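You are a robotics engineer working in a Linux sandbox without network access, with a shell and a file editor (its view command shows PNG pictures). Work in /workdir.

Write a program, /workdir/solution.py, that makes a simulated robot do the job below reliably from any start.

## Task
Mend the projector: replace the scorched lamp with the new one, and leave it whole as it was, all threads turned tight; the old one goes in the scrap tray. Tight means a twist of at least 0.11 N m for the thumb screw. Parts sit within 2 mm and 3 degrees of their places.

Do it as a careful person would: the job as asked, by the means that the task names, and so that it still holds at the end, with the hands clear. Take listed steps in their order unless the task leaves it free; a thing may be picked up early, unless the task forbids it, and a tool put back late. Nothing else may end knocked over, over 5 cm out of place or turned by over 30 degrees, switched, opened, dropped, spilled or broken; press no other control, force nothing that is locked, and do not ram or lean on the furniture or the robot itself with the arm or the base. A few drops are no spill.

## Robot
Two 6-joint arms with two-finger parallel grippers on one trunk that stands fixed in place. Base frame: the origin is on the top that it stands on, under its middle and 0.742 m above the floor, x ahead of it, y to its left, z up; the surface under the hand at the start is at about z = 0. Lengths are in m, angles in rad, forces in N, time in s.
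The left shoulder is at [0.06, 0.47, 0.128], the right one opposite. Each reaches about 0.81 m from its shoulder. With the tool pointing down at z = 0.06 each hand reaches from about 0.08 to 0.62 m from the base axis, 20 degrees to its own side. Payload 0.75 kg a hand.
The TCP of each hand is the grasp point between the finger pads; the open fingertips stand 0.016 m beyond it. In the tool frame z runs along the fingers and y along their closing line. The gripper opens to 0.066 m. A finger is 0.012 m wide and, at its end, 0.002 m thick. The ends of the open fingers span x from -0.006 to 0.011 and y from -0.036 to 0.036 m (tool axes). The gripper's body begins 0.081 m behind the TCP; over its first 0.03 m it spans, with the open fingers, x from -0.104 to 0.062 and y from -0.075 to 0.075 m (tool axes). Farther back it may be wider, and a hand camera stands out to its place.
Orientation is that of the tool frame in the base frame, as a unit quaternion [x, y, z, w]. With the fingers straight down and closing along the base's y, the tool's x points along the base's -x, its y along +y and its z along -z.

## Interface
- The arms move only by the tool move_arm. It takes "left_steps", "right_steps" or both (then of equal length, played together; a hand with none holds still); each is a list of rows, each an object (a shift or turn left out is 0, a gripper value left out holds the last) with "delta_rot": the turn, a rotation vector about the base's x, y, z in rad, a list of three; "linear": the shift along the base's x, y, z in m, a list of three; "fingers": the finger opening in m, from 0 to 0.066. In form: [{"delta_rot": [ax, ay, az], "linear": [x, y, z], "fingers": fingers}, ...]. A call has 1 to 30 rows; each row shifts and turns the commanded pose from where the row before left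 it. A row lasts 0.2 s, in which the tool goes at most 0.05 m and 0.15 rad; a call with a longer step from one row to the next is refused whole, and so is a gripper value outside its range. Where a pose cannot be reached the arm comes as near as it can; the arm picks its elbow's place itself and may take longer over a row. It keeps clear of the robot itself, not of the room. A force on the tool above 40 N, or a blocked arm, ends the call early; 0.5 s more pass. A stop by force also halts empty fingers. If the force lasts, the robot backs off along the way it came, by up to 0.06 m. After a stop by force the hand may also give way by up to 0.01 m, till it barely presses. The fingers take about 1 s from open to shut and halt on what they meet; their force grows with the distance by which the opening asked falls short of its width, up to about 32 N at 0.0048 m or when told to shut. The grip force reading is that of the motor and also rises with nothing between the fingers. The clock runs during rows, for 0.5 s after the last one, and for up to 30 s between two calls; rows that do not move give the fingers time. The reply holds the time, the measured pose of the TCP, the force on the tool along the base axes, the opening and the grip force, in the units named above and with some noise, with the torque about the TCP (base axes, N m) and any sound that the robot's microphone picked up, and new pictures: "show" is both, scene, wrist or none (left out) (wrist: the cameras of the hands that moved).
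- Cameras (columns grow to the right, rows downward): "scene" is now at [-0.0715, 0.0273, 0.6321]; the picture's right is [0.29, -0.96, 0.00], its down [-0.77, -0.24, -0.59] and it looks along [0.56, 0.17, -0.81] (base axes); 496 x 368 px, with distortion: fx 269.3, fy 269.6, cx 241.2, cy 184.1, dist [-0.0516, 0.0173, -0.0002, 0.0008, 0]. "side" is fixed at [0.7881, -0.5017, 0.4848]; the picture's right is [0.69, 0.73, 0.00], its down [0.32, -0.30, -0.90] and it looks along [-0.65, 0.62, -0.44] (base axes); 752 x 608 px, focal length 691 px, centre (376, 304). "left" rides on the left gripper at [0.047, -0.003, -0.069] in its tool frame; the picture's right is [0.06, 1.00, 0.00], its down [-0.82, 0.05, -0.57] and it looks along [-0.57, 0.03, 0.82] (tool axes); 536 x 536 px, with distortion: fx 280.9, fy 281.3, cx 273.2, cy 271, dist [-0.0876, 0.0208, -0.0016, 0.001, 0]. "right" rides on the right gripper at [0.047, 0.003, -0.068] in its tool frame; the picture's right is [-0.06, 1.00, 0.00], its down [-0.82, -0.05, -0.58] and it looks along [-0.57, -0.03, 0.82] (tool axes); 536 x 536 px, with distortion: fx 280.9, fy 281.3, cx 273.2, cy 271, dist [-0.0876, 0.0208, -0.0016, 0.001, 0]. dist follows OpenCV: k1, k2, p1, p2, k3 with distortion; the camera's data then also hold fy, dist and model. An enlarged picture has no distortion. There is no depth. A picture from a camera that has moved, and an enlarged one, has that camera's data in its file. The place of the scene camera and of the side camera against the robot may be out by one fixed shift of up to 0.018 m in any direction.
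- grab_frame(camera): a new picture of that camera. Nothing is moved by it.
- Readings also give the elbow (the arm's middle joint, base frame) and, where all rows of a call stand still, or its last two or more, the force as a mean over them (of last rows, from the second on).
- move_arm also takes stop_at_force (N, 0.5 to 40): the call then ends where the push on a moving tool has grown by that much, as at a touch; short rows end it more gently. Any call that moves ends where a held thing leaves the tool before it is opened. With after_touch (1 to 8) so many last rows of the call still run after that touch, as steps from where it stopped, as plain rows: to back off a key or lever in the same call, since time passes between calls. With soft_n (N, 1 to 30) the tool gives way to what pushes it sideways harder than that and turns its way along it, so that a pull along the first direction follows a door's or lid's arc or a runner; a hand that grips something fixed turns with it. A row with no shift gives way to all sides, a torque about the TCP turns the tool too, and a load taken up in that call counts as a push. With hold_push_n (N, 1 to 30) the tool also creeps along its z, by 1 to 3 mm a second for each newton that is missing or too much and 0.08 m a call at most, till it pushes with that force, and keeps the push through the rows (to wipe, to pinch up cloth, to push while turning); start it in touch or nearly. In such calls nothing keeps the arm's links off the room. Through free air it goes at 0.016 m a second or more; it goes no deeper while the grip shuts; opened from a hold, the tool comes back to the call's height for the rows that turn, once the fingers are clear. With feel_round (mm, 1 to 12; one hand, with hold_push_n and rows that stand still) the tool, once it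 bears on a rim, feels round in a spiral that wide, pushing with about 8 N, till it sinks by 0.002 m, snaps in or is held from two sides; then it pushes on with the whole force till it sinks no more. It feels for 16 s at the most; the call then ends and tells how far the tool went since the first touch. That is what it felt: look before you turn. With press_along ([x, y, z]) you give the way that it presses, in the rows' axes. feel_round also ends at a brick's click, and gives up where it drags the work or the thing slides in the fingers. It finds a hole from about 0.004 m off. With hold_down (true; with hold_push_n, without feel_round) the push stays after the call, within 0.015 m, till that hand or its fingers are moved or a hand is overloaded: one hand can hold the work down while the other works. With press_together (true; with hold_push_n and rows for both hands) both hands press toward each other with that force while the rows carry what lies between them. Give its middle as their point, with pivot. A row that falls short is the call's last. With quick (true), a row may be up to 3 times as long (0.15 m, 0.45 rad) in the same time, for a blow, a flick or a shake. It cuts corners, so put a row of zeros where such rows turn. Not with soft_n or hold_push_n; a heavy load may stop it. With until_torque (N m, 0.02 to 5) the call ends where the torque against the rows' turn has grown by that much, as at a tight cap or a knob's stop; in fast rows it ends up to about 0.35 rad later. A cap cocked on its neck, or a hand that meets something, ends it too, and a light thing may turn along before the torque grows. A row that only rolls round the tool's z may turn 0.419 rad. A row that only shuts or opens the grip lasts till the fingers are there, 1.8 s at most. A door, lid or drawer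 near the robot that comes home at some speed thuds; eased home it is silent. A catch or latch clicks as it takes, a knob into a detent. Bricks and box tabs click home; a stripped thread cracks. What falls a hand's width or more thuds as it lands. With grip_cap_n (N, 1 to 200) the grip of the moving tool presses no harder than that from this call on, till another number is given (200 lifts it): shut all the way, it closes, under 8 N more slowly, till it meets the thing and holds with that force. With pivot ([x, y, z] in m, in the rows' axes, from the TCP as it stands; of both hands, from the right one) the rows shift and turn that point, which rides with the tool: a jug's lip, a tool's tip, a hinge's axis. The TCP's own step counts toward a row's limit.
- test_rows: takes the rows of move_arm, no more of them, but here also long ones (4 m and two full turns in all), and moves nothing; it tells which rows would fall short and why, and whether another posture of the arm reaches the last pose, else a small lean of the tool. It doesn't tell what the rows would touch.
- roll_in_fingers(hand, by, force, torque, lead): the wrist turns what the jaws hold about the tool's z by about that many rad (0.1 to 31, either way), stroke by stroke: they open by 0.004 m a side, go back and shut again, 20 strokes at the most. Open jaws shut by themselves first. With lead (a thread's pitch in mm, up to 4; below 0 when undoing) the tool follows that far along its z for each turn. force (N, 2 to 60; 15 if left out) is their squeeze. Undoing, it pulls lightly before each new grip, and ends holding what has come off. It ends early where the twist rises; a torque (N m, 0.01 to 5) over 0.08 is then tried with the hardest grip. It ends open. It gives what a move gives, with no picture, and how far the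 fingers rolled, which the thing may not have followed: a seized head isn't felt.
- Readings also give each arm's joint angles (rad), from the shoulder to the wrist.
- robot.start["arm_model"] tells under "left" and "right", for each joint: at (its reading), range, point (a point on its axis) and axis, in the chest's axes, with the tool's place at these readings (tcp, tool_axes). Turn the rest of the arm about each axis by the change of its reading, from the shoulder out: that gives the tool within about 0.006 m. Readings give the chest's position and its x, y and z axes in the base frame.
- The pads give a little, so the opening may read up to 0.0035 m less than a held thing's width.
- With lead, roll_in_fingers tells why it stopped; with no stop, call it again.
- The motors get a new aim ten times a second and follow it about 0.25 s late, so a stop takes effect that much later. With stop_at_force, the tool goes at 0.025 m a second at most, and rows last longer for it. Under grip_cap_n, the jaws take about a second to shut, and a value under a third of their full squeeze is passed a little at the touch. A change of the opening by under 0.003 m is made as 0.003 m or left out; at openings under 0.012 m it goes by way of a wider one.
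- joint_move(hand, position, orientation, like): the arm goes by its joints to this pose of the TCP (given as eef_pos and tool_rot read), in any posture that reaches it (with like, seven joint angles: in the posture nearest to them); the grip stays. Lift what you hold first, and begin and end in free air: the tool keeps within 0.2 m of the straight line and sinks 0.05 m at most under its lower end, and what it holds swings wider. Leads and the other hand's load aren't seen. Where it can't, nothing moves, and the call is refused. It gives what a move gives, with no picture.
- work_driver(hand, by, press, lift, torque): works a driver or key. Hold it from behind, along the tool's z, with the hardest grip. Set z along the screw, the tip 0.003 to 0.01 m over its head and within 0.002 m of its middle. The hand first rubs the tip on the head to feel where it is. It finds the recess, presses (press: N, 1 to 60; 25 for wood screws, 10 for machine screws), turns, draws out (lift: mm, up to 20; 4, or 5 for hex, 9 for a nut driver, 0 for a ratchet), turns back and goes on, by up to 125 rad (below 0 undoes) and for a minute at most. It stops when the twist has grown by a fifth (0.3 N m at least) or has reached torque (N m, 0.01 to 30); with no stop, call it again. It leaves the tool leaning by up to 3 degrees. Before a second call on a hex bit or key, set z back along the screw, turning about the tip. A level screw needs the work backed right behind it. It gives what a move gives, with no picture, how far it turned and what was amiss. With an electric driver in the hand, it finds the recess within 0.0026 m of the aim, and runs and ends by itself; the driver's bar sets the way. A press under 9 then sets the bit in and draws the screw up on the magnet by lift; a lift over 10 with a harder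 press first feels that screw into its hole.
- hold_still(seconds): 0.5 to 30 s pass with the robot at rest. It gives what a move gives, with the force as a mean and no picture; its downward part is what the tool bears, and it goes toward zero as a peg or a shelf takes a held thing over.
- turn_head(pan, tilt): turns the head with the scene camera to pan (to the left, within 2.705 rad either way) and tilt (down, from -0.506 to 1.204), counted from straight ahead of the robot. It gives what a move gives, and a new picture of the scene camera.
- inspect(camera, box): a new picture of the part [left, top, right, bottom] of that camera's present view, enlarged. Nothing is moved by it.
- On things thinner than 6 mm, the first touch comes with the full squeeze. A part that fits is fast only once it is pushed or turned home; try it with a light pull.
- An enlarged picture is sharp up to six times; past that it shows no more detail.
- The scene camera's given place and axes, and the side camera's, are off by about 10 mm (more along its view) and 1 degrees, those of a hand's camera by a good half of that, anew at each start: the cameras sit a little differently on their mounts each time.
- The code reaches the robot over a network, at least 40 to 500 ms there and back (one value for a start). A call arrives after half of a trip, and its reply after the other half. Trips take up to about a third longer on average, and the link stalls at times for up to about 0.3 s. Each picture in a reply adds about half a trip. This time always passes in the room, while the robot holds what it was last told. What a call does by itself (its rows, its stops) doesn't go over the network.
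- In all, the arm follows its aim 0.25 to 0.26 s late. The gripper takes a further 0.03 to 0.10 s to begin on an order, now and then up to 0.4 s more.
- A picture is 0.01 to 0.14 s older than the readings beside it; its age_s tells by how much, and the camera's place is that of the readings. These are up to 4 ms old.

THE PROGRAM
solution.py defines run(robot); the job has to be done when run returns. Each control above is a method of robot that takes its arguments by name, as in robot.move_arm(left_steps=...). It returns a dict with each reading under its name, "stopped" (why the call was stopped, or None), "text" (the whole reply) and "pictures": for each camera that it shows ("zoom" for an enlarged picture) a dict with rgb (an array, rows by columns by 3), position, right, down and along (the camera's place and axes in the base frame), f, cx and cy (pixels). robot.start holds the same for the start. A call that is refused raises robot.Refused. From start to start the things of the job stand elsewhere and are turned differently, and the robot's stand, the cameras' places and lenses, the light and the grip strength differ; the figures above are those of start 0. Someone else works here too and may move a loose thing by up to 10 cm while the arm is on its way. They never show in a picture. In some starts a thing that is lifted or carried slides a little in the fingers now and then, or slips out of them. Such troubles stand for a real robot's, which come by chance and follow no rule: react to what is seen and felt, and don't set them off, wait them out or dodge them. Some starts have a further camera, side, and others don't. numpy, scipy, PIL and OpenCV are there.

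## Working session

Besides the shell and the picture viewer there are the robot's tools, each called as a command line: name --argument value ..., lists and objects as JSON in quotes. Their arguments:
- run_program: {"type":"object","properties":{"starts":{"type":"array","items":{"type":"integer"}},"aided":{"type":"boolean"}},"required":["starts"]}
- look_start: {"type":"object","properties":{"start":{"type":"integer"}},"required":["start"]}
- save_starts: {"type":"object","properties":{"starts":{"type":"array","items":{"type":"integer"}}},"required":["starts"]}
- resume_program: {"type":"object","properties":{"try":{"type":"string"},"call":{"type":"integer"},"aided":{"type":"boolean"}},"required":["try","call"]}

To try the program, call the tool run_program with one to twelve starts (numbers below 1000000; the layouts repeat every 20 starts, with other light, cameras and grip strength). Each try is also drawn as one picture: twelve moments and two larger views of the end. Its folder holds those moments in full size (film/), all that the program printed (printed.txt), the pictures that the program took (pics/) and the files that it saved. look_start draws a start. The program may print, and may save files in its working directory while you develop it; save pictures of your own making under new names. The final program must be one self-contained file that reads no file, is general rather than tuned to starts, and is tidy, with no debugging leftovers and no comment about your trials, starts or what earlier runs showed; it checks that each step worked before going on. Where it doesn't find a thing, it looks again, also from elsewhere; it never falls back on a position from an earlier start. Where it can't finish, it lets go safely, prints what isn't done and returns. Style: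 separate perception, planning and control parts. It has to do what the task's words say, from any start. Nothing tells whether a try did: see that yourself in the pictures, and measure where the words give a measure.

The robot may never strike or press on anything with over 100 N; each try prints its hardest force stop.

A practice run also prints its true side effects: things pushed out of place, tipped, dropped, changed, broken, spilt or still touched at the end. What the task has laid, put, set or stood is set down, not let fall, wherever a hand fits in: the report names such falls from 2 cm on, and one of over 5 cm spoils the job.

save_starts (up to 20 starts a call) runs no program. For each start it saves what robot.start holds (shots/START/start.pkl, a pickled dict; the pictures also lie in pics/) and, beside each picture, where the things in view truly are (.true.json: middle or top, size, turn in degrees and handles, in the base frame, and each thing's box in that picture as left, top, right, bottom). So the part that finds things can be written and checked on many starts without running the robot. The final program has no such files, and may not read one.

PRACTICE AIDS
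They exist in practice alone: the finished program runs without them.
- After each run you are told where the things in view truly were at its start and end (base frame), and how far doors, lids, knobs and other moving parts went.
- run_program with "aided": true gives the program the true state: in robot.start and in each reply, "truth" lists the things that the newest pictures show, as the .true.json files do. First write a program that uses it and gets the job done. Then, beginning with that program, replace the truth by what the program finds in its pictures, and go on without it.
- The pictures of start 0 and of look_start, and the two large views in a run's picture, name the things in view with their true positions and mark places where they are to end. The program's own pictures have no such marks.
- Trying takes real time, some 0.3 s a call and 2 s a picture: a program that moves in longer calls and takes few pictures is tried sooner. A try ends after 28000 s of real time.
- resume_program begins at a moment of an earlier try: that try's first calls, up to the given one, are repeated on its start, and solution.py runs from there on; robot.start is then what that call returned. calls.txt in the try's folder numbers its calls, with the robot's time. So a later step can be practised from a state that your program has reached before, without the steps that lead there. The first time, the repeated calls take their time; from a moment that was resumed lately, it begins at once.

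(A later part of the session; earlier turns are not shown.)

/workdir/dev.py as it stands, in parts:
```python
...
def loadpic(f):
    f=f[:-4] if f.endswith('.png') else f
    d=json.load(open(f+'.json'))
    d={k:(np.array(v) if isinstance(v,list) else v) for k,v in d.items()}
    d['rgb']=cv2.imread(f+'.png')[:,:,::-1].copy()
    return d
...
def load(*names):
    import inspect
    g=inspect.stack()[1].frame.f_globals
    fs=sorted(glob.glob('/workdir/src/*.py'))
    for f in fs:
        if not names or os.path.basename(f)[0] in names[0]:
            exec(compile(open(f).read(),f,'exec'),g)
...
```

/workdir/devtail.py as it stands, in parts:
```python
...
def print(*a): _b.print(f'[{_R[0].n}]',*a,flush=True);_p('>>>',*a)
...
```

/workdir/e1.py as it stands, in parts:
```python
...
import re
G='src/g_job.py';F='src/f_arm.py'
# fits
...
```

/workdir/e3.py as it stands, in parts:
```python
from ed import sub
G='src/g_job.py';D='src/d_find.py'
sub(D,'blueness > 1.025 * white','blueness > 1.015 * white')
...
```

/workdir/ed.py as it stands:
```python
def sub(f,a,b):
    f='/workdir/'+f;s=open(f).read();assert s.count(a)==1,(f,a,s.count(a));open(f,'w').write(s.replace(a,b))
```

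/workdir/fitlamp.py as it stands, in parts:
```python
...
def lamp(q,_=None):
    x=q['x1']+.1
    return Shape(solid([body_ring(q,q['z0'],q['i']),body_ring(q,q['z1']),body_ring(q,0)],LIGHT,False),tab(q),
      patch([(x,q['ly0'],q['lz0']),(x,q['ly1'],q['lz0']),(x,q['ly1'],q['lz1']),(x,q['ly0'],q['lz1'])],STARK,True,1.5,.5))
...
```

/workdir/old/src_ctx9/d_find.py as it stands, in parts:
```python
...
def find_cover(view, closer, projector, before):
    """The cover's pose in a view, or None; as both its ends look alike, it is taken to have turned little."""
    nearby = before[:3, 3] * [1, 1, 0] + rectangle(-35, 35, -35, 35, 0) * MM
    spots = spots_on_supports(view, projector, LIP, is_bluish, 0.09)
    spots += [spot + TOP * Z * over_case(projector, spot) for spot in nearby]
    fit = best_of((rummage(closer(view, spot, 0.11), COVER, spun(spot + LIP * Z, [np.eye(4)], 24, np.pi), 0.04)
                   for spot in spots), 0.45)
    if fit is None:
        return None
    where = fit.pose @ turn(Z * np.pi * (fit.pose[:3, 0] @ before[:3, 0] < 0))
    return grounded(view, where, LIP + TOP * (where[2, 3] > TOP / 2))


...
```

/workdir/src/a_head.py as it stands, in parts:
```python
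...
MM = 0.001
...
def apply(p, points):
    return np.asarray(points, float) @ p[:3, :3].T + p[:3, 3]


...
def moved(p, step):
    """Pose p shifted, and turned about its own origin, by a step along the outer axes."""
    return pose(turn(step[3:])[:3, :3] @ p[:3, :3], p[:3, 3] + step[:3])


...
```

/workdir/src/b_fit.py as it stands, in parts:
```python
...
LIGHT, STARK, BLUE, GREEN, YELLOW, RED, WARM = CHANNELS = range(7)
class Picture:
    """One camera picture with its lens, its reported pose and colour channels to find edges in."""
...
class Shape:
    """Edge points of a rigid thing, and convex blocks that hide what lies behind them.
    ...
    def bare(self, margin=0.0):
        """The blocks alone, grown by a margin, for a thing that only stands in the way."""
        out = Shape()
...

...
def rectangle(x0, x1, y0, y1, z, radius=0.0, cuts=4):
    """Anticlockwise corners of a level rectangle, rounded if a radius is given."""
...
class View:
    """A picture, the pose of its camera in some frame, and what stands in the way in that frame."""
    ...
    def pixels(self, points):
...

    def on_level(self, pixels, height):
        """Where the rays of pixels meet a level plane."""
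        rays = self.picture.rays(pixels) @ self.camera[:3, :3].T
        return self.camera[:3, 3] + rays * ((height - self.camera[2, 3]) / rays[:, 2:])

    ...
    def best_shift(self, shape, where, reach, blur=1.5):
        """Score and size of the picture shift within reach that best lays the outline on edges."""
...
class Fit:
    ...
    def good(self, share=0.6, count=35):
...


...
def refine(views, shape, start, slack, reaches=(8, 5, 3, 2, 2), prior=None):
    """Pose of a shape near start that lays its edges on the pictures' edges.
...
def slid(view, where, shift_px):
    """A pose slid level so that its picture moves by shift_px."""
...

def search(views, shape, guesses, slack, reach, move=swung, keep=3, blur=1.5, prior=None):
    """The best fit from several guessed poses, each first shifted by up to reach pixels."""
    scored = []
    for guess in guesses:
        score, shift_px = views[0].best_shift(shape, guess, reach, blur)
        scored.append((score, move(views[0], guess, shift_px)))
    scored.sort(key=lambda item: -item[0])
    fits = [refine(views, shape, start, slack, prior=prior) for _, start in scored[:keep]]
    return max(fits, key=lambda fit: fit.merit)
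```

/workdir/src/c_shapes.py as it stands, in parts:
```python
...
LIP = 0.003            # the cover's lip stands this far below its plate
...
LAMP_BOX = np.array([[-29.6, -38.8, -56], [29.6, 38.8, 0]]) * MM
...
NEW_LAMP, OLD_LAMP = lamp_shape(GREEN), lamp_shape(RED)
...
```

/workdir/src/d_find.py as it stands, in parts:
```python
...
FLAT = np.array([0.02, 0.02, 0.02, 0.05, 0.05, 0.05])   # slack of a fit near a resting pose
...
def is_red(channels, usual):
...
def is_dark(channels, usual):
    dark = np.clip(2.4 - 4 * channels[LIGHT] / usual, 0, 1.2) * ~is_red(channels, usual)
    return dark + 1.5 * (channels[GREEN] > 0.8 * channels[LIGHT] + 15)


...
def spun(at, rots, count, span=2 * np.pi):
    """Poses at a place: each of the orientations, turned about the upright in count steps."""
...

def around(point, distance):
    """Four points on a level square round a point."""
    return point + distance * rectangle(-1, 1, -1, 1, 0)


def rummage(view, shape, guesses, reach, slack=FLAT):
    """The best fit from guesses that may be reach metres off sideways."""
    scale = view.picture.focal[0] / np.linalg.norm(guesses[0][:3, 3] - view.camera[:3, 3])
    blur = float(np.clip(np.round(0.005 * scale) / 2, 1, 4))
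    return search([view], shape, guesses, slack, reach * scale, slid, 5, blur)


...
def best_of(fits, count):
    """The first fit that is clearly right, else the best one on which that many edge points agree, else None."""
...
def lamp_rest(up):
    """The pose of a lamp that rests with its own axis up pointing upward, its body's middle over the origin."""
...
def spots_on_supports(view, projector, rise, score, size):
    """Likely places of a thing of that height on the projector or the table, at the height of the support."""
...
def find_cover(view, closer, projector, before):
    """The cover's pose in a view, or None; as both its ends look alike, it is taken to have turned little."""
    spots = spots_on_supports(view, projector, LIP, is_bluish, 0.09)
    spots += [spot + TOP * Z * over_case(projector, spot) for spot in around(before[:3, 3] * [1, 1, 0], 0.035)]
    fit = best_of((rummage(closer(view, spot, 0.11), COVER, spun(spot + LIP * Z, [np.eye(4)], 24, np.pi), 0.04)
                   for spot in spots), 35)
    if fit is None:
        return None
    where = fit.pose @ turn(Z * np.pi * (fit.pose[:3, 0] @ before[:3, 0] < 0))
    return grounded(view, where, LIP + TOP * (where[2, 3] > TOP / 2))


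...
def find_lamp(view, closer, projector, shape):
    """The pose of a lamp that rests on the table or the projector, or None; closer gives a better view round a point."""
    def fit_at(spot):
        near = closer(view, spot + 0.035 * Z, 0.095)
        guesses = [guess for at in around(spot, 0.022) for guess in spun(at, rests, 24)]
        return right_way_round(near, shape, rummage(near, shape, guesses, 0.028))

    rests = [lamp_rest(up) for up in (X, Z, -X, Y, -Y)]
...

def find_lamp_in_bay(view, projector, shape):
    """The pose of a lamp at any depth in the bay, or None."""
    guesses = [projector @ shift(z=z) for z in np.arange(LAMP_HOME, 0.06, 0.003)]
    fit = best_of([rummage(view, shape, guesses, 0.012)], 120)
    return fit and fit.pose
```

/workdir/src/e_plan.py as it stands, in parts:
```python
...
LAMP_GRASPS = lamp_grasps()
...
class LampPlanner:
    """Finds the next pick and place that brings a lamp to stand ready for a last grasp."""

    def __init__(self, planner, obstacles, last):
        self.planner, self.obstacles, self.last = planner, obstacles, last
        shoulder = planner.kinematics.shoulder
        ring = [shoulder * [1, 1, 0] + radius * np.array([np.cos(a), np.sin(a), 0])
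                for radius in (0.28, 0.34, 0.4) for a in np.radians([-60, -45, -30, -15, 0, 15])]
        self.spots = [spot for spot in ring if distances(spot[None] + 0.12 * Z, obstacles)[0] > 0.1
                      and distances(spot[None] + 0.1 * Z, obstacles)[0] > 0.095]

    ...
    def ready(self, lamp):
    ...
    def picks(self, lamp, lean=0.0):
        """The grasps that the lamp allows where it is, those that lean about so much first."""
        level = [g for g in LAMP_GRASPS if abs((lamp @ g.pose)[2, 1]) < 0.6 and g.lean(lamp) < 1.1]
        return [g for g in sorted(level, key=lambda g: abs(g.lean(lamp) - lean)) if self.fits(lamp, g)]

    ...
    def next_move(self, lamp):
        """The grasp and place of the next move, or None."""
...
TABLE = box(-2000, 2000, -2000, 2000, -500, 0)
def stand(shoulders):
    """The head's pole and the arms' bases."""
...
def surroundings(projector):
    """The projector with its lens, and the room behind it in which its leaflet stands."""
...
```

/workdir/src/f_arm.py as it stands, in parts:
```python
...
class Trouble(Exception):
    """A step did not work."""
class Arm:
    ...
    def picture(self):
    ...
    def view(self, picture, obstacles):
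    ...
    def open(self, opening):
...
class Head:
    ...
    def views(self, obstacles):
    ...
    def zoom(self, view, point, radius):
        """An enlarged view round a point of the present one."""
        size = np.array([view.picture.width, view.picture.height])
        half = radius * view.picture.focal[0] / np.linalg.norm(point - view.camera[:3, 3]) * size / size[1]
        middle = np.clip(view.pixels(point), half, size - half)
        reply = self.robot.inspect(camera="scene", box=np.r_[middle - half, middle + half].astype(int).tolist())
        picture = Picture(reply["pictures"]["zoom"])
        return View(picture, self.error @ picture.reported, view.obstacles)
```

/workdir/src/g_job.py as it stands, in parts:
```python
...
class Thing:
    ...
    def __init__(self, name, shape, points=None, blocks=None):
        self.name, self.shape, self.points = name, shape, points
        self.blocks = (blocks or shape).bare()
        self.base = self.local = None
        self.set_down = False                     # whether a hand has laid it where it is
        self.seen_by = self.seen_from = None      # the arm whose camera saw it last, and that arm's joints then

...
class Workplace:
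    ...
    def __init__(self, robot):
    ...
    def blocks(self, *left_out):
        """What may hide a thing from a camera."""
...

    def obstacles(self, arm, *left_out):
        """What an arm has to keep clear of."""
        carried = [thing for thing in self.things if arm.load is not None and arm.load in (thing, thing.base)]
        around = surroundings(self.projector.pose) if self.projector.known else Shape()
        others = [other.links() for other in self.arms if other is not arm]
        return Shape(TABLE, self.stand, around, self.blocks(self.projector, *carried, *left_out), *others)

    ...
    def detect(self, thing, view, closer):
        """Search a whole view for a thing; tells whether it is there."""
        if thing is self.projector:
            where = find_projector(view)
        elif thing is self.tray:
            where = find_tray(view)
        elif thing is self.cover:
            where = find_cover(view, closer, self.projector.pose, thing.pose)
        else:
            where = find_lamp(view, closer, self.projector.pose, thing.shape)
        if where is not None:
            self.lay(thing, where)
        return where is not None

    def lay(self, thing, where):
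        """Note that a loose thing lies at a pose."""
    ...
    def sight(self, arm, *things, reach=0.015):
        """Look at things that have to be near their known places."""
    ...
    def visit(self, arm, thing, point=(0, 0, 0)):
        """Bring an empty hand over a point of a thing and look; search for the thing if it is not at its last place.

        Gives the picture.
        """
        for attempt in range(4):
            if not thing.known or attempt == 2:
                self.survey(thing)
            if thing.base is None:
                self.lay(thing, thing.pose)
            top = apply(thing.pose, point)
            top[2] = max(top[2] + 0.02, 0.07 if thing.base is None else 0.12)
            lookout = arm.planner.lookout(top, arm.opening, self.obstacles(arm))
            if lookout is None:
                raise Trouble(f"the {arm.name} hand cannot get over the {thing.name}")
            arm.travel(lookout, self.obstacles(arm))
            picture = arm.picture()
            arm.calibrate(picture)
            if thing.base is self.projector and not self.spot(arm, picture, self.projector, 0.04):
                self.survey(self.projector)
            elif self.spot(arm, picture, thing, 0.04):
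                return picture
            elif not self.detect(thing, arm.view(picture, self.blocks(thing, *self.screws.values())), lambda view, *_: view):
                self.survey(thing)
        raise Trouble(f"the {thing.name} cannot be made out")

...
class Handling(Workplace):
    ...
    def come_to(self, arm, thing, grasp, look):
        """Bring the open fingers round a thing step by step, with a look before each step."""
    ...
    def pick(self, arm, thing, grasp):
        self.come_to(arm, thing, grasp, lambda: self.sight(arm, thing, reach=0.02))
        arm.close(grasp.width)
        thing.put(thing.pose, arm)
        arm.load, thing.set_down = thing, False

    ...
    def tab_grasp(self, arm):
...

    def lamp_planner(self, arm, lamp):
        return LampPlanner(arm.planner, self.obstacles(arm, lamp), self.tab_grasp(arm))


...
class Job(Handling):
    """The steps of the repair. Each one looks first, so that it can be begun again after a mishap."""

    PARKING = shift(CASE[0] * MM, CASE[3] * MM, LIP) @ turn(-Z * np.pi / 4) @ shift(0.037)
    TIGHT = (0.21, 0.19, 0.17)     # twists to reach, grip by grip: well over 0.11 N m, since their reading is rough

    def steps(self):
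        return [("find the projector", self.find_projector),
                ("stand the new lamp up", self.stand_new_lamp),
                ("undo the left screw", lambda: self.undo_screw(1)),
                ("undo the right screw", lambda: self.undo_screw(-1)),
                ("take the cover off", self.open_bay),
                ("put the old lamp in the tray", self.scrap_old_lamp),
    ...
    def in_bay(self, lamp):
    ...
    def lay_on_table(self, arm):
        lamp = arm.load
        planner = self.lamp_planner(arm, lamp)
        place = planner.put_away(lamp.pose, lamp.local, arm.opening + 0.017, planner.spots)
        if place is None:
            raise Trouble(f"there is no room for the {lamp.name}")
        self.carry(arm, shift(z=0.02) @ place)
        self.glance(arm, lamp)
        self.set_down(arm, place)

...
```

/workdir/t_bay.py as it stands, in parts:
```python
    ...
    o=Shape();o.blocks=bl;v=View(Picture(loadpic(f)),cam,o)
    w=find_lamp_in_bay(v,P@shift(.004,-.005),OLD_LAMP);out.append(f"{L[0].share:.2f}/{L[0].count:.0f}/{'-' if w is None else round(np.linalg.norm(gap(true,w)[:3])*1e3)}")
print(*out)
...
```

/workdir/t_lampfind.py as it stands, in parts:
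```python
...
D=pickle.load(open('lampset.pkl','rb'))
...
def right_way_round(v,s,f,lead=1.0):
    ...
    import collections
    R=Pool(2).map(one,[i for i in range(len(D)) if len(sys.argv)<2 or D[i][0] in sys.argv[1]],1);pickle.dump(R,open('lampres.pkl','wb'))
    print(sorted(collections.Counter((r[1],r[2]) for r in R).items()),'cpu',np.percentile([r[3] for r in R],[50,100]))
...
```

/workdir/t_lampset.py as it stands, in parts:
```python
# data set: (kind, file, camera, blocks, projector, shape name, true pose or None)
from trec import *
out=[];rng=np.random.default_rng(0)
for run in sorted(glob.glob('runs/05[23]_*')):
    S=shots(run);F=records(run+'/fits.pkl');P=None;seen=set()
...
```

```bash
cd /workdir && cat > t_spots.py <<'E'
import t_lampfind as M
from t_lampfind import *
def mk(th,g,clip=None):
    def f(c,u):
        d=(c[LIGHT]<th*u) if clip is None else np.clip(clip[0]-clip[1]*c[LIGHT]/u,0,clip[2])
        return d*~is_red(c,u)+g*(c[GREEN]>.8*c[LIGHT]+15)
    return f
V=[]
for kind,f,cam,bl,P,nm,true in D:
    if kind not in('head','hand','tray'): continue
    o=Shape();o.blocks=bl
    if kind=='head':
        pic=Picture(loadpic(f[0]));v=View(pic,cam@pic.reported,o)
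        c=apply(true,LAMP_BOX.mean(0)) if 'start78' not in f[0] else np.array([-.007,.271,.03])
    else: v=View(Picture(loadpic(f)),cam,o);c=apply(true,LAMP_BOX.mean(0))
    r=[]
    for sc in (mk(.5,2),mk(.5,1.5),mk(.5,1),mk(.4,1.5),mk(.4,1),mk(0,1.5,(2.4,4,1.2)),mk(0,1.5,(2.8,4,1.5)),mk(0,1,(2.1,3,2)),mk(0,1.5,(3,5,2))):
        sp=np.array(spots_on_supports(v,P,.035,sc,.07)).reshape(-1,3);d=np.linalg.norm(sp[:,:2]-c[:2],axis=1);r.append(d.min() if len(d) else 1)
    V.append((kind,r))
for k in('head','hand','tray'):
    a=np.array([r for kk,r in V if kk==k])*1e3;print(k,np.median(a,0).round(),(a>35).sum(0),(a>50).sum(0))
R=pickle.load(open('lampres.pkl','rb'))
for r in R:
    if r[2]=='none' and r[1]!='tray': print(r[0],r[1],[(x[0],round(x[1],2),int(x[2]),int(np.linalg.norm(x[4][:3,3]-D[r[0]][6][:3,3])*1e3)) for x in r[4]][:3].__repr__().replace('np.',''))
E
python3 t_spots.py
```

```text
head [32. 31. 30. 31. 32. 30. 31. 31. 32.] [6 5 5 8 7 7 7 7 7] [0 0 0 0 0 0 0 0 0]
hand [17. 24. 27. 24. 23. 22. 24. 26. 23.] [ 8 12 32 17 20 15 16 25 19] [ 1  5 15  6  9  4  7 10  8]
tray [18. 18. 18. 21. 21. 18. 18. 18. 19.] [0 0 0 2 2 1 0 0 1] [0 0 0 2 2 1 0 0 1]
79 head [(False, float64(0.82), 28, 802), (False, float64(0.7), 115, 41), (False, float64(0.72), 13, 357)]
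81 hand [(False, float64(0.31), 52, 34), (False, float64(0.4), 58, 875), (False, float64(0.44), 51, 732)]
110 hand [(False, float64(0.37), 62, 276), (False, float64(0.5), 75, 634), (False, float64(0.47), 73, 689)]
139 head [(False, float64(0.41), 74, 26), (False, float64(0.82), 27, 194), (False, float64(0.53), 87, 660)]
151 hand [(True_, float64(0.44), 99, 12), (False, float64(0.57), 97, 346), (False, float64(0.24), 38, 467)]
161 hand [(False, float64(0.43), 74, 259), (False, float64(0.46), 82, 260), (False, float64(0.55), 82, 600)]
215 head [(False, float64(0.37), 62, 696), (False, float64(0.55), 100, 33), (False, float64(0.9), 39, 306)]
```

```bash
cd /workdir && cat > t_rum.py <<'E'
from t_lampfind import *
def is_dark(c,u): return (c[LIGHT]<.5*u)*~is_red(c,u)+2.0*(c[GREEN]>.8*c[LIGHT]+15)
rests=[lamp_rest(up) for up in (X, Z, -X, Y, -Y)]
def ranked(view,shape,guesses,reach,grain,cap):
    scale = view.picture.focal[0] / np.linalg.norm(guesses[0][:3, 3] - view.camera[:3, 3])
    blur = float(np.clip(np.round(2*grain * scale) / 2, 1, cap));out=[]
    for g in guesses:
        s,px=view.best_shift(shape,g,reach*scale,blur);out.append((s,slid(view,g,px)))
    return [g for s,g in sorted(out,key=lambda x:-x[0])]
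def fin(v,sh,G): return max((refine([v],sh,g,FLAT) for g in G),key=lambda f:f.merit)
def two(v,sh,spot,n,g1,k1,k2,g2=.0025,cap2=4):
    G=ranked(v,sh,spun(spot,rests,n),.05,g1,99)[:k1]
    G=[moved(g,np.r_[0,0,0,0,0,y]) for g in G for y in(-.09,0,.09)]
    return fin(v,sh,ranked(v,sh,G,.016,g2,cap2)[:k2])
VAR={'a':lambda v,sh,s:fin(v,sh,ranked(v,sh,spun(s,rests,24),.05,.0025,4)[:12]),
 'b':lambda v,sh,s:two(v,sh,s,24,.004,20,6),
 'c':lambda v,sh,s:two(v,sh,s,24,.0025,30,6),
 'd':lambda v,sh,s:fin(v,sh,ranked(v,sh,spun(s,rests,48),.05,.003,9)[:12])}
def one(i):
    kind,f,cam,bl,P,nm,true=D[i];o=Shape();o.blocks=bl;sh=NEW_LAMP if nm=='new lamp' else OLD_LAMP
    c=apply(true,LAMP_BOX.mean(0))
    if kind=='head':
        pic,z=Picture(loadpic(f[0])),Picture(loadpic(f[1]));v=View(pic,cam@pic.reported,o);zv=View(z,cam@z.reported,o)
        if 'start78' in f[0]: c=np.array([-.007,.271,.03])
    else: v=zv=View(Picture(loadpic(f)),cam,o)
    sp=min(spots_on_supports(v,P,.035,is_dark,.07),key=lambda s:np.linalg.norm(s[:2]-c[:2]));r=[]
    for k,fn in VAR.items():
        t=time.process_time();x=right_way_round(zv,sh,fn(zv,sh,sp));r+=[x.good(.62,160) and x.firmness>.25,time.process_time()-t]
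    return kind,r
from multiprocessing import Pool
R=Pool(2).map(one,[i for i in range(len(D)) if D[i][0] in('head','hand','tray')],1)
for k in('head','hand','tray'): print(k,np.mean([r for kk,r in R if kk==k],0).round(2))
E
export OMP_NUM_THREADS=1 OPENBLAS_NUM_THREADS=1; python3 t_rum.py 2>&1 | tail -4
```

```text
Shell command timed out.
Tool interaction exceeded 880.0 seconds.
```

```bash

```

```text
(no output)
```

```bash
cd /workdir; pkill -f t_rum.py; ls lampset.pkl runs/053_start78/pics | head -3; free -m | head -2; export OMP_NUM_THREADS=1 OPENBLAS_NUM_THREADS=1; (setsid nohup python3 t_rum.py > rum.txt 2>&1 &); sleep 20; free -m | head -2; ps aux --sort=-rss | head -4 | cut -c1-130
```

```text
lampset.pkl

runs/053_start78/pics:
               total        used        free      shared  buff/cache   available
Mem:            3984         253        3816          13          76        3730
               total        used        free      shared  buff/cache   available
Mem:            3984         253        3816          13          76        3730
USER       PID %CPU %MEM    VSZ   RSS TTY      STAT START   TIME COMMAND
root         1  0.5  0.3  65132 12752 ?        S<Ll 06:03   0:41 /process_api --firecracker-init --addr 0.0.0.0:2024 --max-ws-buff
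agent     4499  0.0  0.1   5392  4256 ?        Ss   07:59   0:00 bash /dev/fd/3
```

```bash
cd /workdir && cat rum.txt | tail -5; ls runs/053_start78/pics | wc -l; which setsid nohup timeout; ls /tmp/bash_jobs.*/ | tail -3
```

```text
bash: line 13: setsid: command not found
28
/bin/nohup
/bin/timeout
9041eff2a967
a27d761ef80fwhich: no setsid in (/usr/local/sbin:/usr/local/bin:/usr/sbin:/usr/bin:/sbin:/bin)
```

```bash
cd /workdir && export OMP_NUM_THREADS=1 OPENBLAS_NUM_THREADS=1; sed -i "s/    return kind,r$/    print(i,end=' ',flush=True);return kind,r/" t_rum.py; (nohup timeout 1500 python3 t_rum.py > rum.txt 2>&1 &); sleep 45; cat rum.txt; free -m | head -2
```

```text
1 0 2 6 7 9 10                total        used        free      shared  buff/cache   available
Mem:            3984        1398        2496          13         313        2586
```

```bash
cd /workdir && python3 - <<'E'
from ed import sub
g='src/g_job.py';p='src/e_plan.py'
sub(g,'''        self.seen_by = self.seen_from = None ''','''        self.barred = []                          # grasps that the hand did not get to where it lies now
        self.seen_by = self.seen_from = None ''')
sub(g,'''    def obstacles(self, arm, *left_out):
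        """What an arm has to keep clear of."""''','''    def obstacles(self, arm, *left_out, room=0.0):
        """What an arm has to keep clear of, with that much more room round the robot's stand."""''')
sub(g,"Shape(TABLE, self.stand, around, self.blocks(self.projector, *carried, *left_out), *others)","Shape(TABLE, self.stand.bare(room), fixed, self.blocks(self.projector, *carried, *left_out), *others)")
sub(g,"        around = surroundings(","        fixed = surroundings(")
sub(g,'''            where = find_lamp(view, closer, self.projector.pose, thing.shape)
        if where is not None:
            self.lay(thing, where)
''','''            where = find_lamp_in_bay(view, closer, self.projector.pose, thing.shape)
            if where is None:
                where = find_lamp(view, closer, self.projector.pose, thing.shape)
        if where is not None:
            self.lay(thing, where)
            thing.barred.clear()
''')
sub(g,'''            if lookout is None:
                raise Trouble(f"the {arm.name} hand cannot get over the {thing.name}")
''','''            if lookout is None:
                continue
''')
sub(g,'''raise Trouble(f"the {thing.name} cannot be made out")''','''raise Trouble(f"the {arm.name} hand gets no good look at the {thing.name}")''')
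sub(g,'''        self.come_to(arm, thing, grasp, lambda: self.sight(arm, thing, reach=0.02))
''','''        thing.barred.append(grasp)
        self.come_to(arm, thing, grasp, lambda: self.sight(arm, thing, reach=0.02))
        thing.barred.clear()
''')
sub(g,'''    def lamp_planner(self, arm, lamp):
        return LampPlanner(arm.planner, self.obstacles(arm, lamp), self.tab_grasp(arm))
''','''    def lamp_planner(self, arm, lamp, room=0.0):
        return LampPlanner(arm.planner, self.obstacles(arm, lamp, room=room), self.tab_grasp(arm), lamp.barred)
''')
sub(g,'''            planner = self.lamp_planner(arm, lamp)
            if self.in_bay(lamp) or planner.ready(lamp.pose):
                return
            move = planner.next_move(lamp.pose)
            if move is None:
                raise Trouble("the new lamp cannot be gripped where it lies")
''','''            for room in self.ROOM:
                planner = self.lamp_planner(arm, lamp, room)
                if self.in_bay(lamp) or planner.ready(lamp.pose):
                    return
                move = planner.next_move(lamp.pose)
                if move is not None:
                    break
            else:
                raise Trouble("the new lamp cannot be gripped where it lies")
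''')
sub(g,'''    TIGHT = (0.21''','''    ROOM = (0.028, 0.014, 0.0, -0.012)     # room round the stand, best first: the robot shuns its own body
    TIGHT = (0.21''')
sub(p,'''    def __init__(self, planner, obstacles, last):
        self.planner, self.obstacles, self.last = planner, obstacles, last
''','''    def __init__(self, planner, obstacles, last, barred):
        self.planner, self.obstacles, self.last = planner, obstacles, last
        self.grasps = [grasp for grasp in LAMP_GRASPS if grasp not in barred]
''')
sub(p,"level = [g for g in LAMP_GRASPS if","level = [g for g in self.grasps if")
E
cat tplan.py; tail -c 300 rum.txt
```

```text
from dev import *
import time,sys
load('abcde')
s=pickle.load(open('shots/0/start.pkl','rb'))
K={h:Kinematics(s['arm_model'][h],np.array(s['chest position'])) for h in('left','right')}
PL={h:Planner(K[h]) for h in K};F=Shape(TABLE,stand([k.shoulder for k in K.values()]))
print(len(LAMP_GRASPS))
rng=np.random.default_rng(int(sys.argv[1]) if len(sys.argv)>1 else 0)
for k in range(20):
    T={}
    for f in glob.glob(f'shots/{k}/pics/*.true.json'):
        for t in (lambda d:d if isinstance(d,list) else d['things'])(json.load(open(f))): T[t['name']]=t
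    c=T['lamp cover']['centre'];P=shift(c[0],c[1],TOP);l=T['new lamp'];h=np.radians(l['yaw']-90);O=Shape(F,surroundings(P));at=np.array(l['centre'])
    while True:
        if len(sys.argv)>1: h=rng.uniform(0,6.28);at=np.array(l['centre'])+np.r_[rng.uniform(-.07,.07,2),0]
        u=np.array([np.cos(h),np.sin(h),0]);W=pose(np.c_[Z,np.cross(u,Z),u],at+u*.0175)
        if len(sys.argv)==1 or distances(apply(W,np.r_[LAMP_POINTS,[[0,0,.021]]])+.005*Z,Shape(surroundings(P),Shape(TABLE,stand([k.shoulder for k in K.values()])))).min()>.004: break
    t0=time.time();last=bay_grasp(PL['left'],P,(0,0,.013),.075,1,16);old=bay_grasp(PL['right'],P,(0,0,.013),.075,-1,16)
    lp=LampPlanner(PL['left'],O,last);out=[]
    for i in range(3):
        if lp.ready(W): break
        m=lp.next_move(W)
        if m is None: out.append('NONE');break
        g,W2=m;q=K['left'].posture(W@g.pose)
        r=PL['left'].route(q,W@g.pose,shift(z=.02)@W2@g.pose,g.width,O,apply(inv(g.pose),LAMP_POINTS))
        out.append((int(g.width*1e3),round(np.degrees(g.lean(W))),round(np.degrees(g.lean(W2))),W2[:2,3].round(2).tolist(),r and (len(r),float(round(max(p[2,3] for p in r),2)))));W=W2
    r=PL['left'].route(K['left'].posture(W@last.pose),W@last.pose,P@shift(z=.07)@last.pose,.012,O,apply(inv(last.pose),LAMP_POINTS)) if lp.ready(W) else None
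    print(k,len(lp.spots),[round(np.degrees(g.lean(np.eye(4)))) if g else None for g in(last,old)],out,r and (len(r),float(round(max(p[2,3] for p in r),2))),round(time.time()-t0,1))
1 0 2 6 7 9 10 11 14 15 
```

```bash
cd /workdir && sleep 540; tail -c 200 rum.txt; free -m | head -2; pgrep -f t_rum | wc -l
```

```text
 7 9 10 11 14 15 18 19 20 21 23 24 26 27 28 29 32 33 35 36 37 40 41 42 44 43 45 49 51 52 53 57 58 60 61 62 65 66 70 69 71 74 75 79 80 84 85 90 89 91 92 95 94 98 96 100 101 104 109 105 110 111 112 114                total        used        free      shared  buff/cache   available
Mem:            3984        3551         479          13         154         433
4
```

```bash
cd /workdir && pkill -f t_rum.py; sed -i "s/    print(i,end=' ',flush=True);return kind,r/    del LOG[:];return kind,r/; s/if D\[i\]\[0\] in('head','hand','tray')\]/if i in(79,139,215,81,110,151,161,52,70,90,100,6,14,23,32,40,49,57,65,104,127,134,146,156) or D[i][0]=='head' and i%2]/" t_rum.py; export OMP_NUM_THREADS=1 OPENBLAS_NUM_THREADS=1; timeout 500 python3 t_rum.py 2>&1 | tail -4
```

```text
head [0.92 2.58 0.92 1.16 0.92 1.92 0.92 2.47]
hand [0.88 1.7  0.88 1.13 0.88 1.82 0.88 2.42]
tray [0.69 2.06 0.85 1.2  0.85 1.9  0.62 2.48]
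```

```bash
cd /workdir && python3 - <<'E'
from ed import sub
f='src/d_find.py';b='src/b_fit.py'
s=open(b).read();i=s.index('def search(')
open(b,'w').write(s[:i]+'''def ranked(view, shape, guesses, reach, move, blur):
    """Guessed poses, each shifted by up to reach pixels onto the picture's edges, best first."""
    scored = [(*view.best_shift(shape, guess, reach, blur), guess) for guess in guesses]
    return [move(view, guess, shift_px) for _, shift_px, guess in sorted(scored, key=lambda item: -item[0])]


def search(views, shape, guesses, slack, reach, move=swung, keep=3, blur=1.5, prior=None):
    """The best fit from several guessed poses, each first shifted by up to reach pixels."""
    starts = ranked(views[0], shape, guesses, reach, move, blur)[:keep]
    return max((refine(views, shape, start, slack, prior=prior) for start in starts), key=lambda fit: fit.merit)
''')
sub(f,"dark = np.clip(2.4 - 4 * channels[LIGHT] / usual, 0, 1.2) * ~is_red(channels, usual)\n    return dark + 1.5","dark = (channels[LIGHT] < 0.5 * usual) & ~is_red(channels, usual)\n    return dark + 2.0")
sub(f,'''def rummage(view, shape, guesses, reach, slack=FLAT):
    """The best fit from guesses that may be reach metres off sideways."""
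    scale = view.picture.focal[0] / np.linalg.norm(guesses[0][:3, 3] - view.camera[:3, 3])
    blur = float(np.clip(np.round(0.005 * scale) / 2, 1, 4))
    return search([view], shape, guesses, slack, reach * scale, slid, 5, blur)
''','''def rummage(view, shape, guesses, reach):
    """The best fit from guesses that may be reach metres off sideways."""
    scale = view.scale(guesses[0][:3, 3])
    blur = float(np.clip(np.round(0.005 * scale) / 2, 1, 4))
    return search([view], shape, guesses, FLAT, reach * scale, slid, 5, blur)


def shortlist(view, shape, guesses, reach):
    """The likeliest of many rough guesses, slid into place on a blurred picture and each turned a little either way."""
    scale = view.scale(guesses[0][:3, 3])
    best = ranked(view, shape, guesses, reach * scale, slid, max(1.0, float(np.round(0.004 * scale))))[:24]
    return [moved(guess, np.r_[0, 0, 0, 0, 0, yaw]) for guess in best for yaw in (-0.09, 0, 0.09)]
''')
sub(f,'''        guesses = [guess for at in around(spot, 0.022) for guess in spun(at, rests, 24)]
        return right_way_round(near, shape, rummage(near, shape, guesses, 0.028))
''','''        guesses = shortlist(near, shape, spun(spot, rests, 24), 0.055)
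        return right_way_round(near, shape, rummage(near, shape, guesses, 0.016))
''')
sub(f,'''def around(point, distance):
    """Four points on a level square round a point."""
    return point + distance * rectangle(-1, 1, -1, 1, 0)


''','')
sub(f,"for spot in around(before[:3, 3] * [1, 1, 0], 0.035)]","for spot in nearby]")
sub(f,"    spots = spots_on_supports(view, projector, LIP","    nearby = before[:3, 3] * [1, 1, 0] + rectangle(-35, 35, -35, 35, 0) * MM\n    spots = spots_on_supports(view, projector, LIP")
sub(f,"def find_lamp_in_bay(view, projector, shape):","def find_lamp_in_bay(view, closer, projector, shape):")
sub(f,"best_of([rummage(view, shape, guesses, 0.012)], 120)","best_of([rummage(closer(view, projector[:3, 3], 0.095), shape, guesses, 0.02)], 120)")
sub(b,'''    def on_level(self''','''    def scale(self, point):
        """Pixels per metre at a point."""
        return self.picture.focal[0] / np.linalg.norm(point - self.camera[:3, 3])

    def on_level(self''')
sub('src/f_arm.py',"radius * view.picture.focal[0] / np.linalg.norm(point - view.camera[:3, 3]) * size / size[1]","radius * view.scale(point) * size / size[1]")
s=open('t_bay.py').read()
s=s.replace("from t_lampfind import *\nfrom trec import records,shots","from trec import *\nload('abcdef')\nD=pickle.load(open('lampset.pkl','rb'))").replace("find_lamp_in_bay(v,","find_lamp_in_bay(v,lambda v,*a:v,")
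open('t_bay.py','w').write(s)
E
export OMP_NUM_THREADS=1 OPENBLAS_NUM_THREADS=1; timeout 500 python3 t_lampfind.py head,hand,tray,neg 2>&1 | tail -12
```

```text
[(('hand', 'none'), 1), (('hand', 'ok'), 86), (('head', 'none'), 1), (('head', 'ok'), 23), (('neg', 'WRONG'), 1), (('neg', 'none'), 60), (('tray', 'none'), 2), (('tray', 'ok'), 20)] cpu [1.6715 9.8761]
true head [[0.73, 0.74, 0.81], [179.53, 201.47, 258.9], [0.34, 0.38, 0.58]]
true hand [[0.65, 0.72, 0.87], [166.8, 201.93, 281.6], [0.33, 0.44, 0.64]]
true tray [[0.74, 0.76, 0.8], [246.35, 254.95, 264.57], [0.4, 0.4, 0.49]]
false 151 [[0.59, 0.93, 1.0], [68.47, 123.44, 142.91], [0.19, 0.76, 1.0]]
[(65, 'tray', 'none'), (100, 'hand', 'none'), (156, 'tray', 'none'), (160, 'head', 'none'), (211, 'neg', 'WRONG')]
```

```bash
cd /workdir && export OMP_NUM_THREADS=1 OPENBLAS_NUM_THREADS=1; timeout 400 python3 t_bay.py 2>&1 | tail
```

```text
0.69/229/0 0.71/183/0 0.61/189/0 0.61/181/0 0.67/197/0 0.59/174/0 0.71/176/0 0.62/127/0 0.56/133/0 0.71/209/0 0.62/188/0 0.59/146/0 0.63/183/0 0.68/162/0 0.74/217/0 0.63/196/0 0.76/251/0 0.72/218/0 0.72/185/0 0.69/233/0 0.74/219/0 0.59/189/1
0.9574468085106383 45.0 [-0.0012  0.0105 -0.0102]
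0.6012770738628072 176.1741826418025 [ 0.0028 -0.0025 -0.0268]
proj [[0.94, 0.94, 0.97], [490.0, 491.6, 507.0], [0.83, 0.84, 0.9]] 0 0
tray [[0.87, 0.91, 0.94], [143.0, 149.5, 155.5], [0.5, 0.67, 0.83]] 1 [[0.93, 0.93], [63.0, 63.0], [0.83, 0.83]]
cover [[0.75, 0.76, 0.8], [318.23, 323.46, 339.95], [0.68, 0.69, 0.74]] 39 [[0.66, 0.99], [204.75, 278.65], [0.39, 0.98]]
```

```bash
cd /workdir && ls && wc -l src/*.py && cat build.py && ls runs | tail -5
```

```text
__pycache__
ana1.py
ana2.py
build.py
dev.py
devtail.py
dl.sh
e1.py
e2.py
e3.py
e_ramp.py
e_self.py
ed.py
exp.py
fitbay.py
fitfing.py
fitlamp.py
fitproj.py
h_dith.py
h_drop.py
h_drop2.py
h_free.py
h_light.py
h_pull.py
h_self.py
h_tap.py
h_tight.py
lampres.pkl
lampset.pkl
mdl.py
mk_exp.py
mont.py
old
pics
proj.pkl
rum.txt
runs
shots
solution.py
src
st_back.pkl
st_cov.pkl
st_loose.pkl
st_open.pkl
st_r.pkl
st_t1.pkl
start0
t18.py
t_78.py
t_all.py
t_bay.py
t_col.py
t_cov.py
t_foot.py
t_lampfind.py
t_lampset.py
t_lampshow.py
t_pop.py
t_rum.py
t_self.py
t_self2.py
t_show.py
t_slip.py
t_spots.py
t_tips.py
t_tray.py
t_weak.py
t_weak2.py
tbias.py
tcmd.py
tcov.py
tdyn.py
tfind.py
tl1.py
tl2.py
tlabel.py
tlabel2.py
tlamp.py
tlead.py
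tloc.py
tlog.py
tmask.py
tplan.py
trec.py
tscrew.py
v
x_eject.py
xv.py
   76 src/a_head.py
  330 src/b_fit.py
  112 src/c_shapes.py
  202 src/d_find.py
  337 src/e_plan.py
  276 src/f_arm.py
  673 src/g_job.py
 2006 total
import sys,glob
s=''.join(open(f).read() for f in sorted(glob.glob('/workdir/src/*.py')))
if len(sys.argv)>1:
    cfg=eval('dict('+sys.argv[1]+')')
    if 'state' in cfg:
        cfg['state']=glob.glob('/workdir/runs/'+cfg['state']+'*')[0]; cfg.setdefault('first',int(cfg['state'].split('state_')[1].split('_')[0]));print(cfg['state'])
    if 'hook' in cfg: cfg['hook']=open(cfg['hook']).read()
    s+=open('/workdir/devtail.py').read().replace('__CFG__',repr(cfg))
open('/workdir/solution.py','w').write(s);compile(s,'solution.py','exec');print(len(s.splitlines()),'lines')
053_start83
053_start84
054_start37
055_start83
056_start83
```

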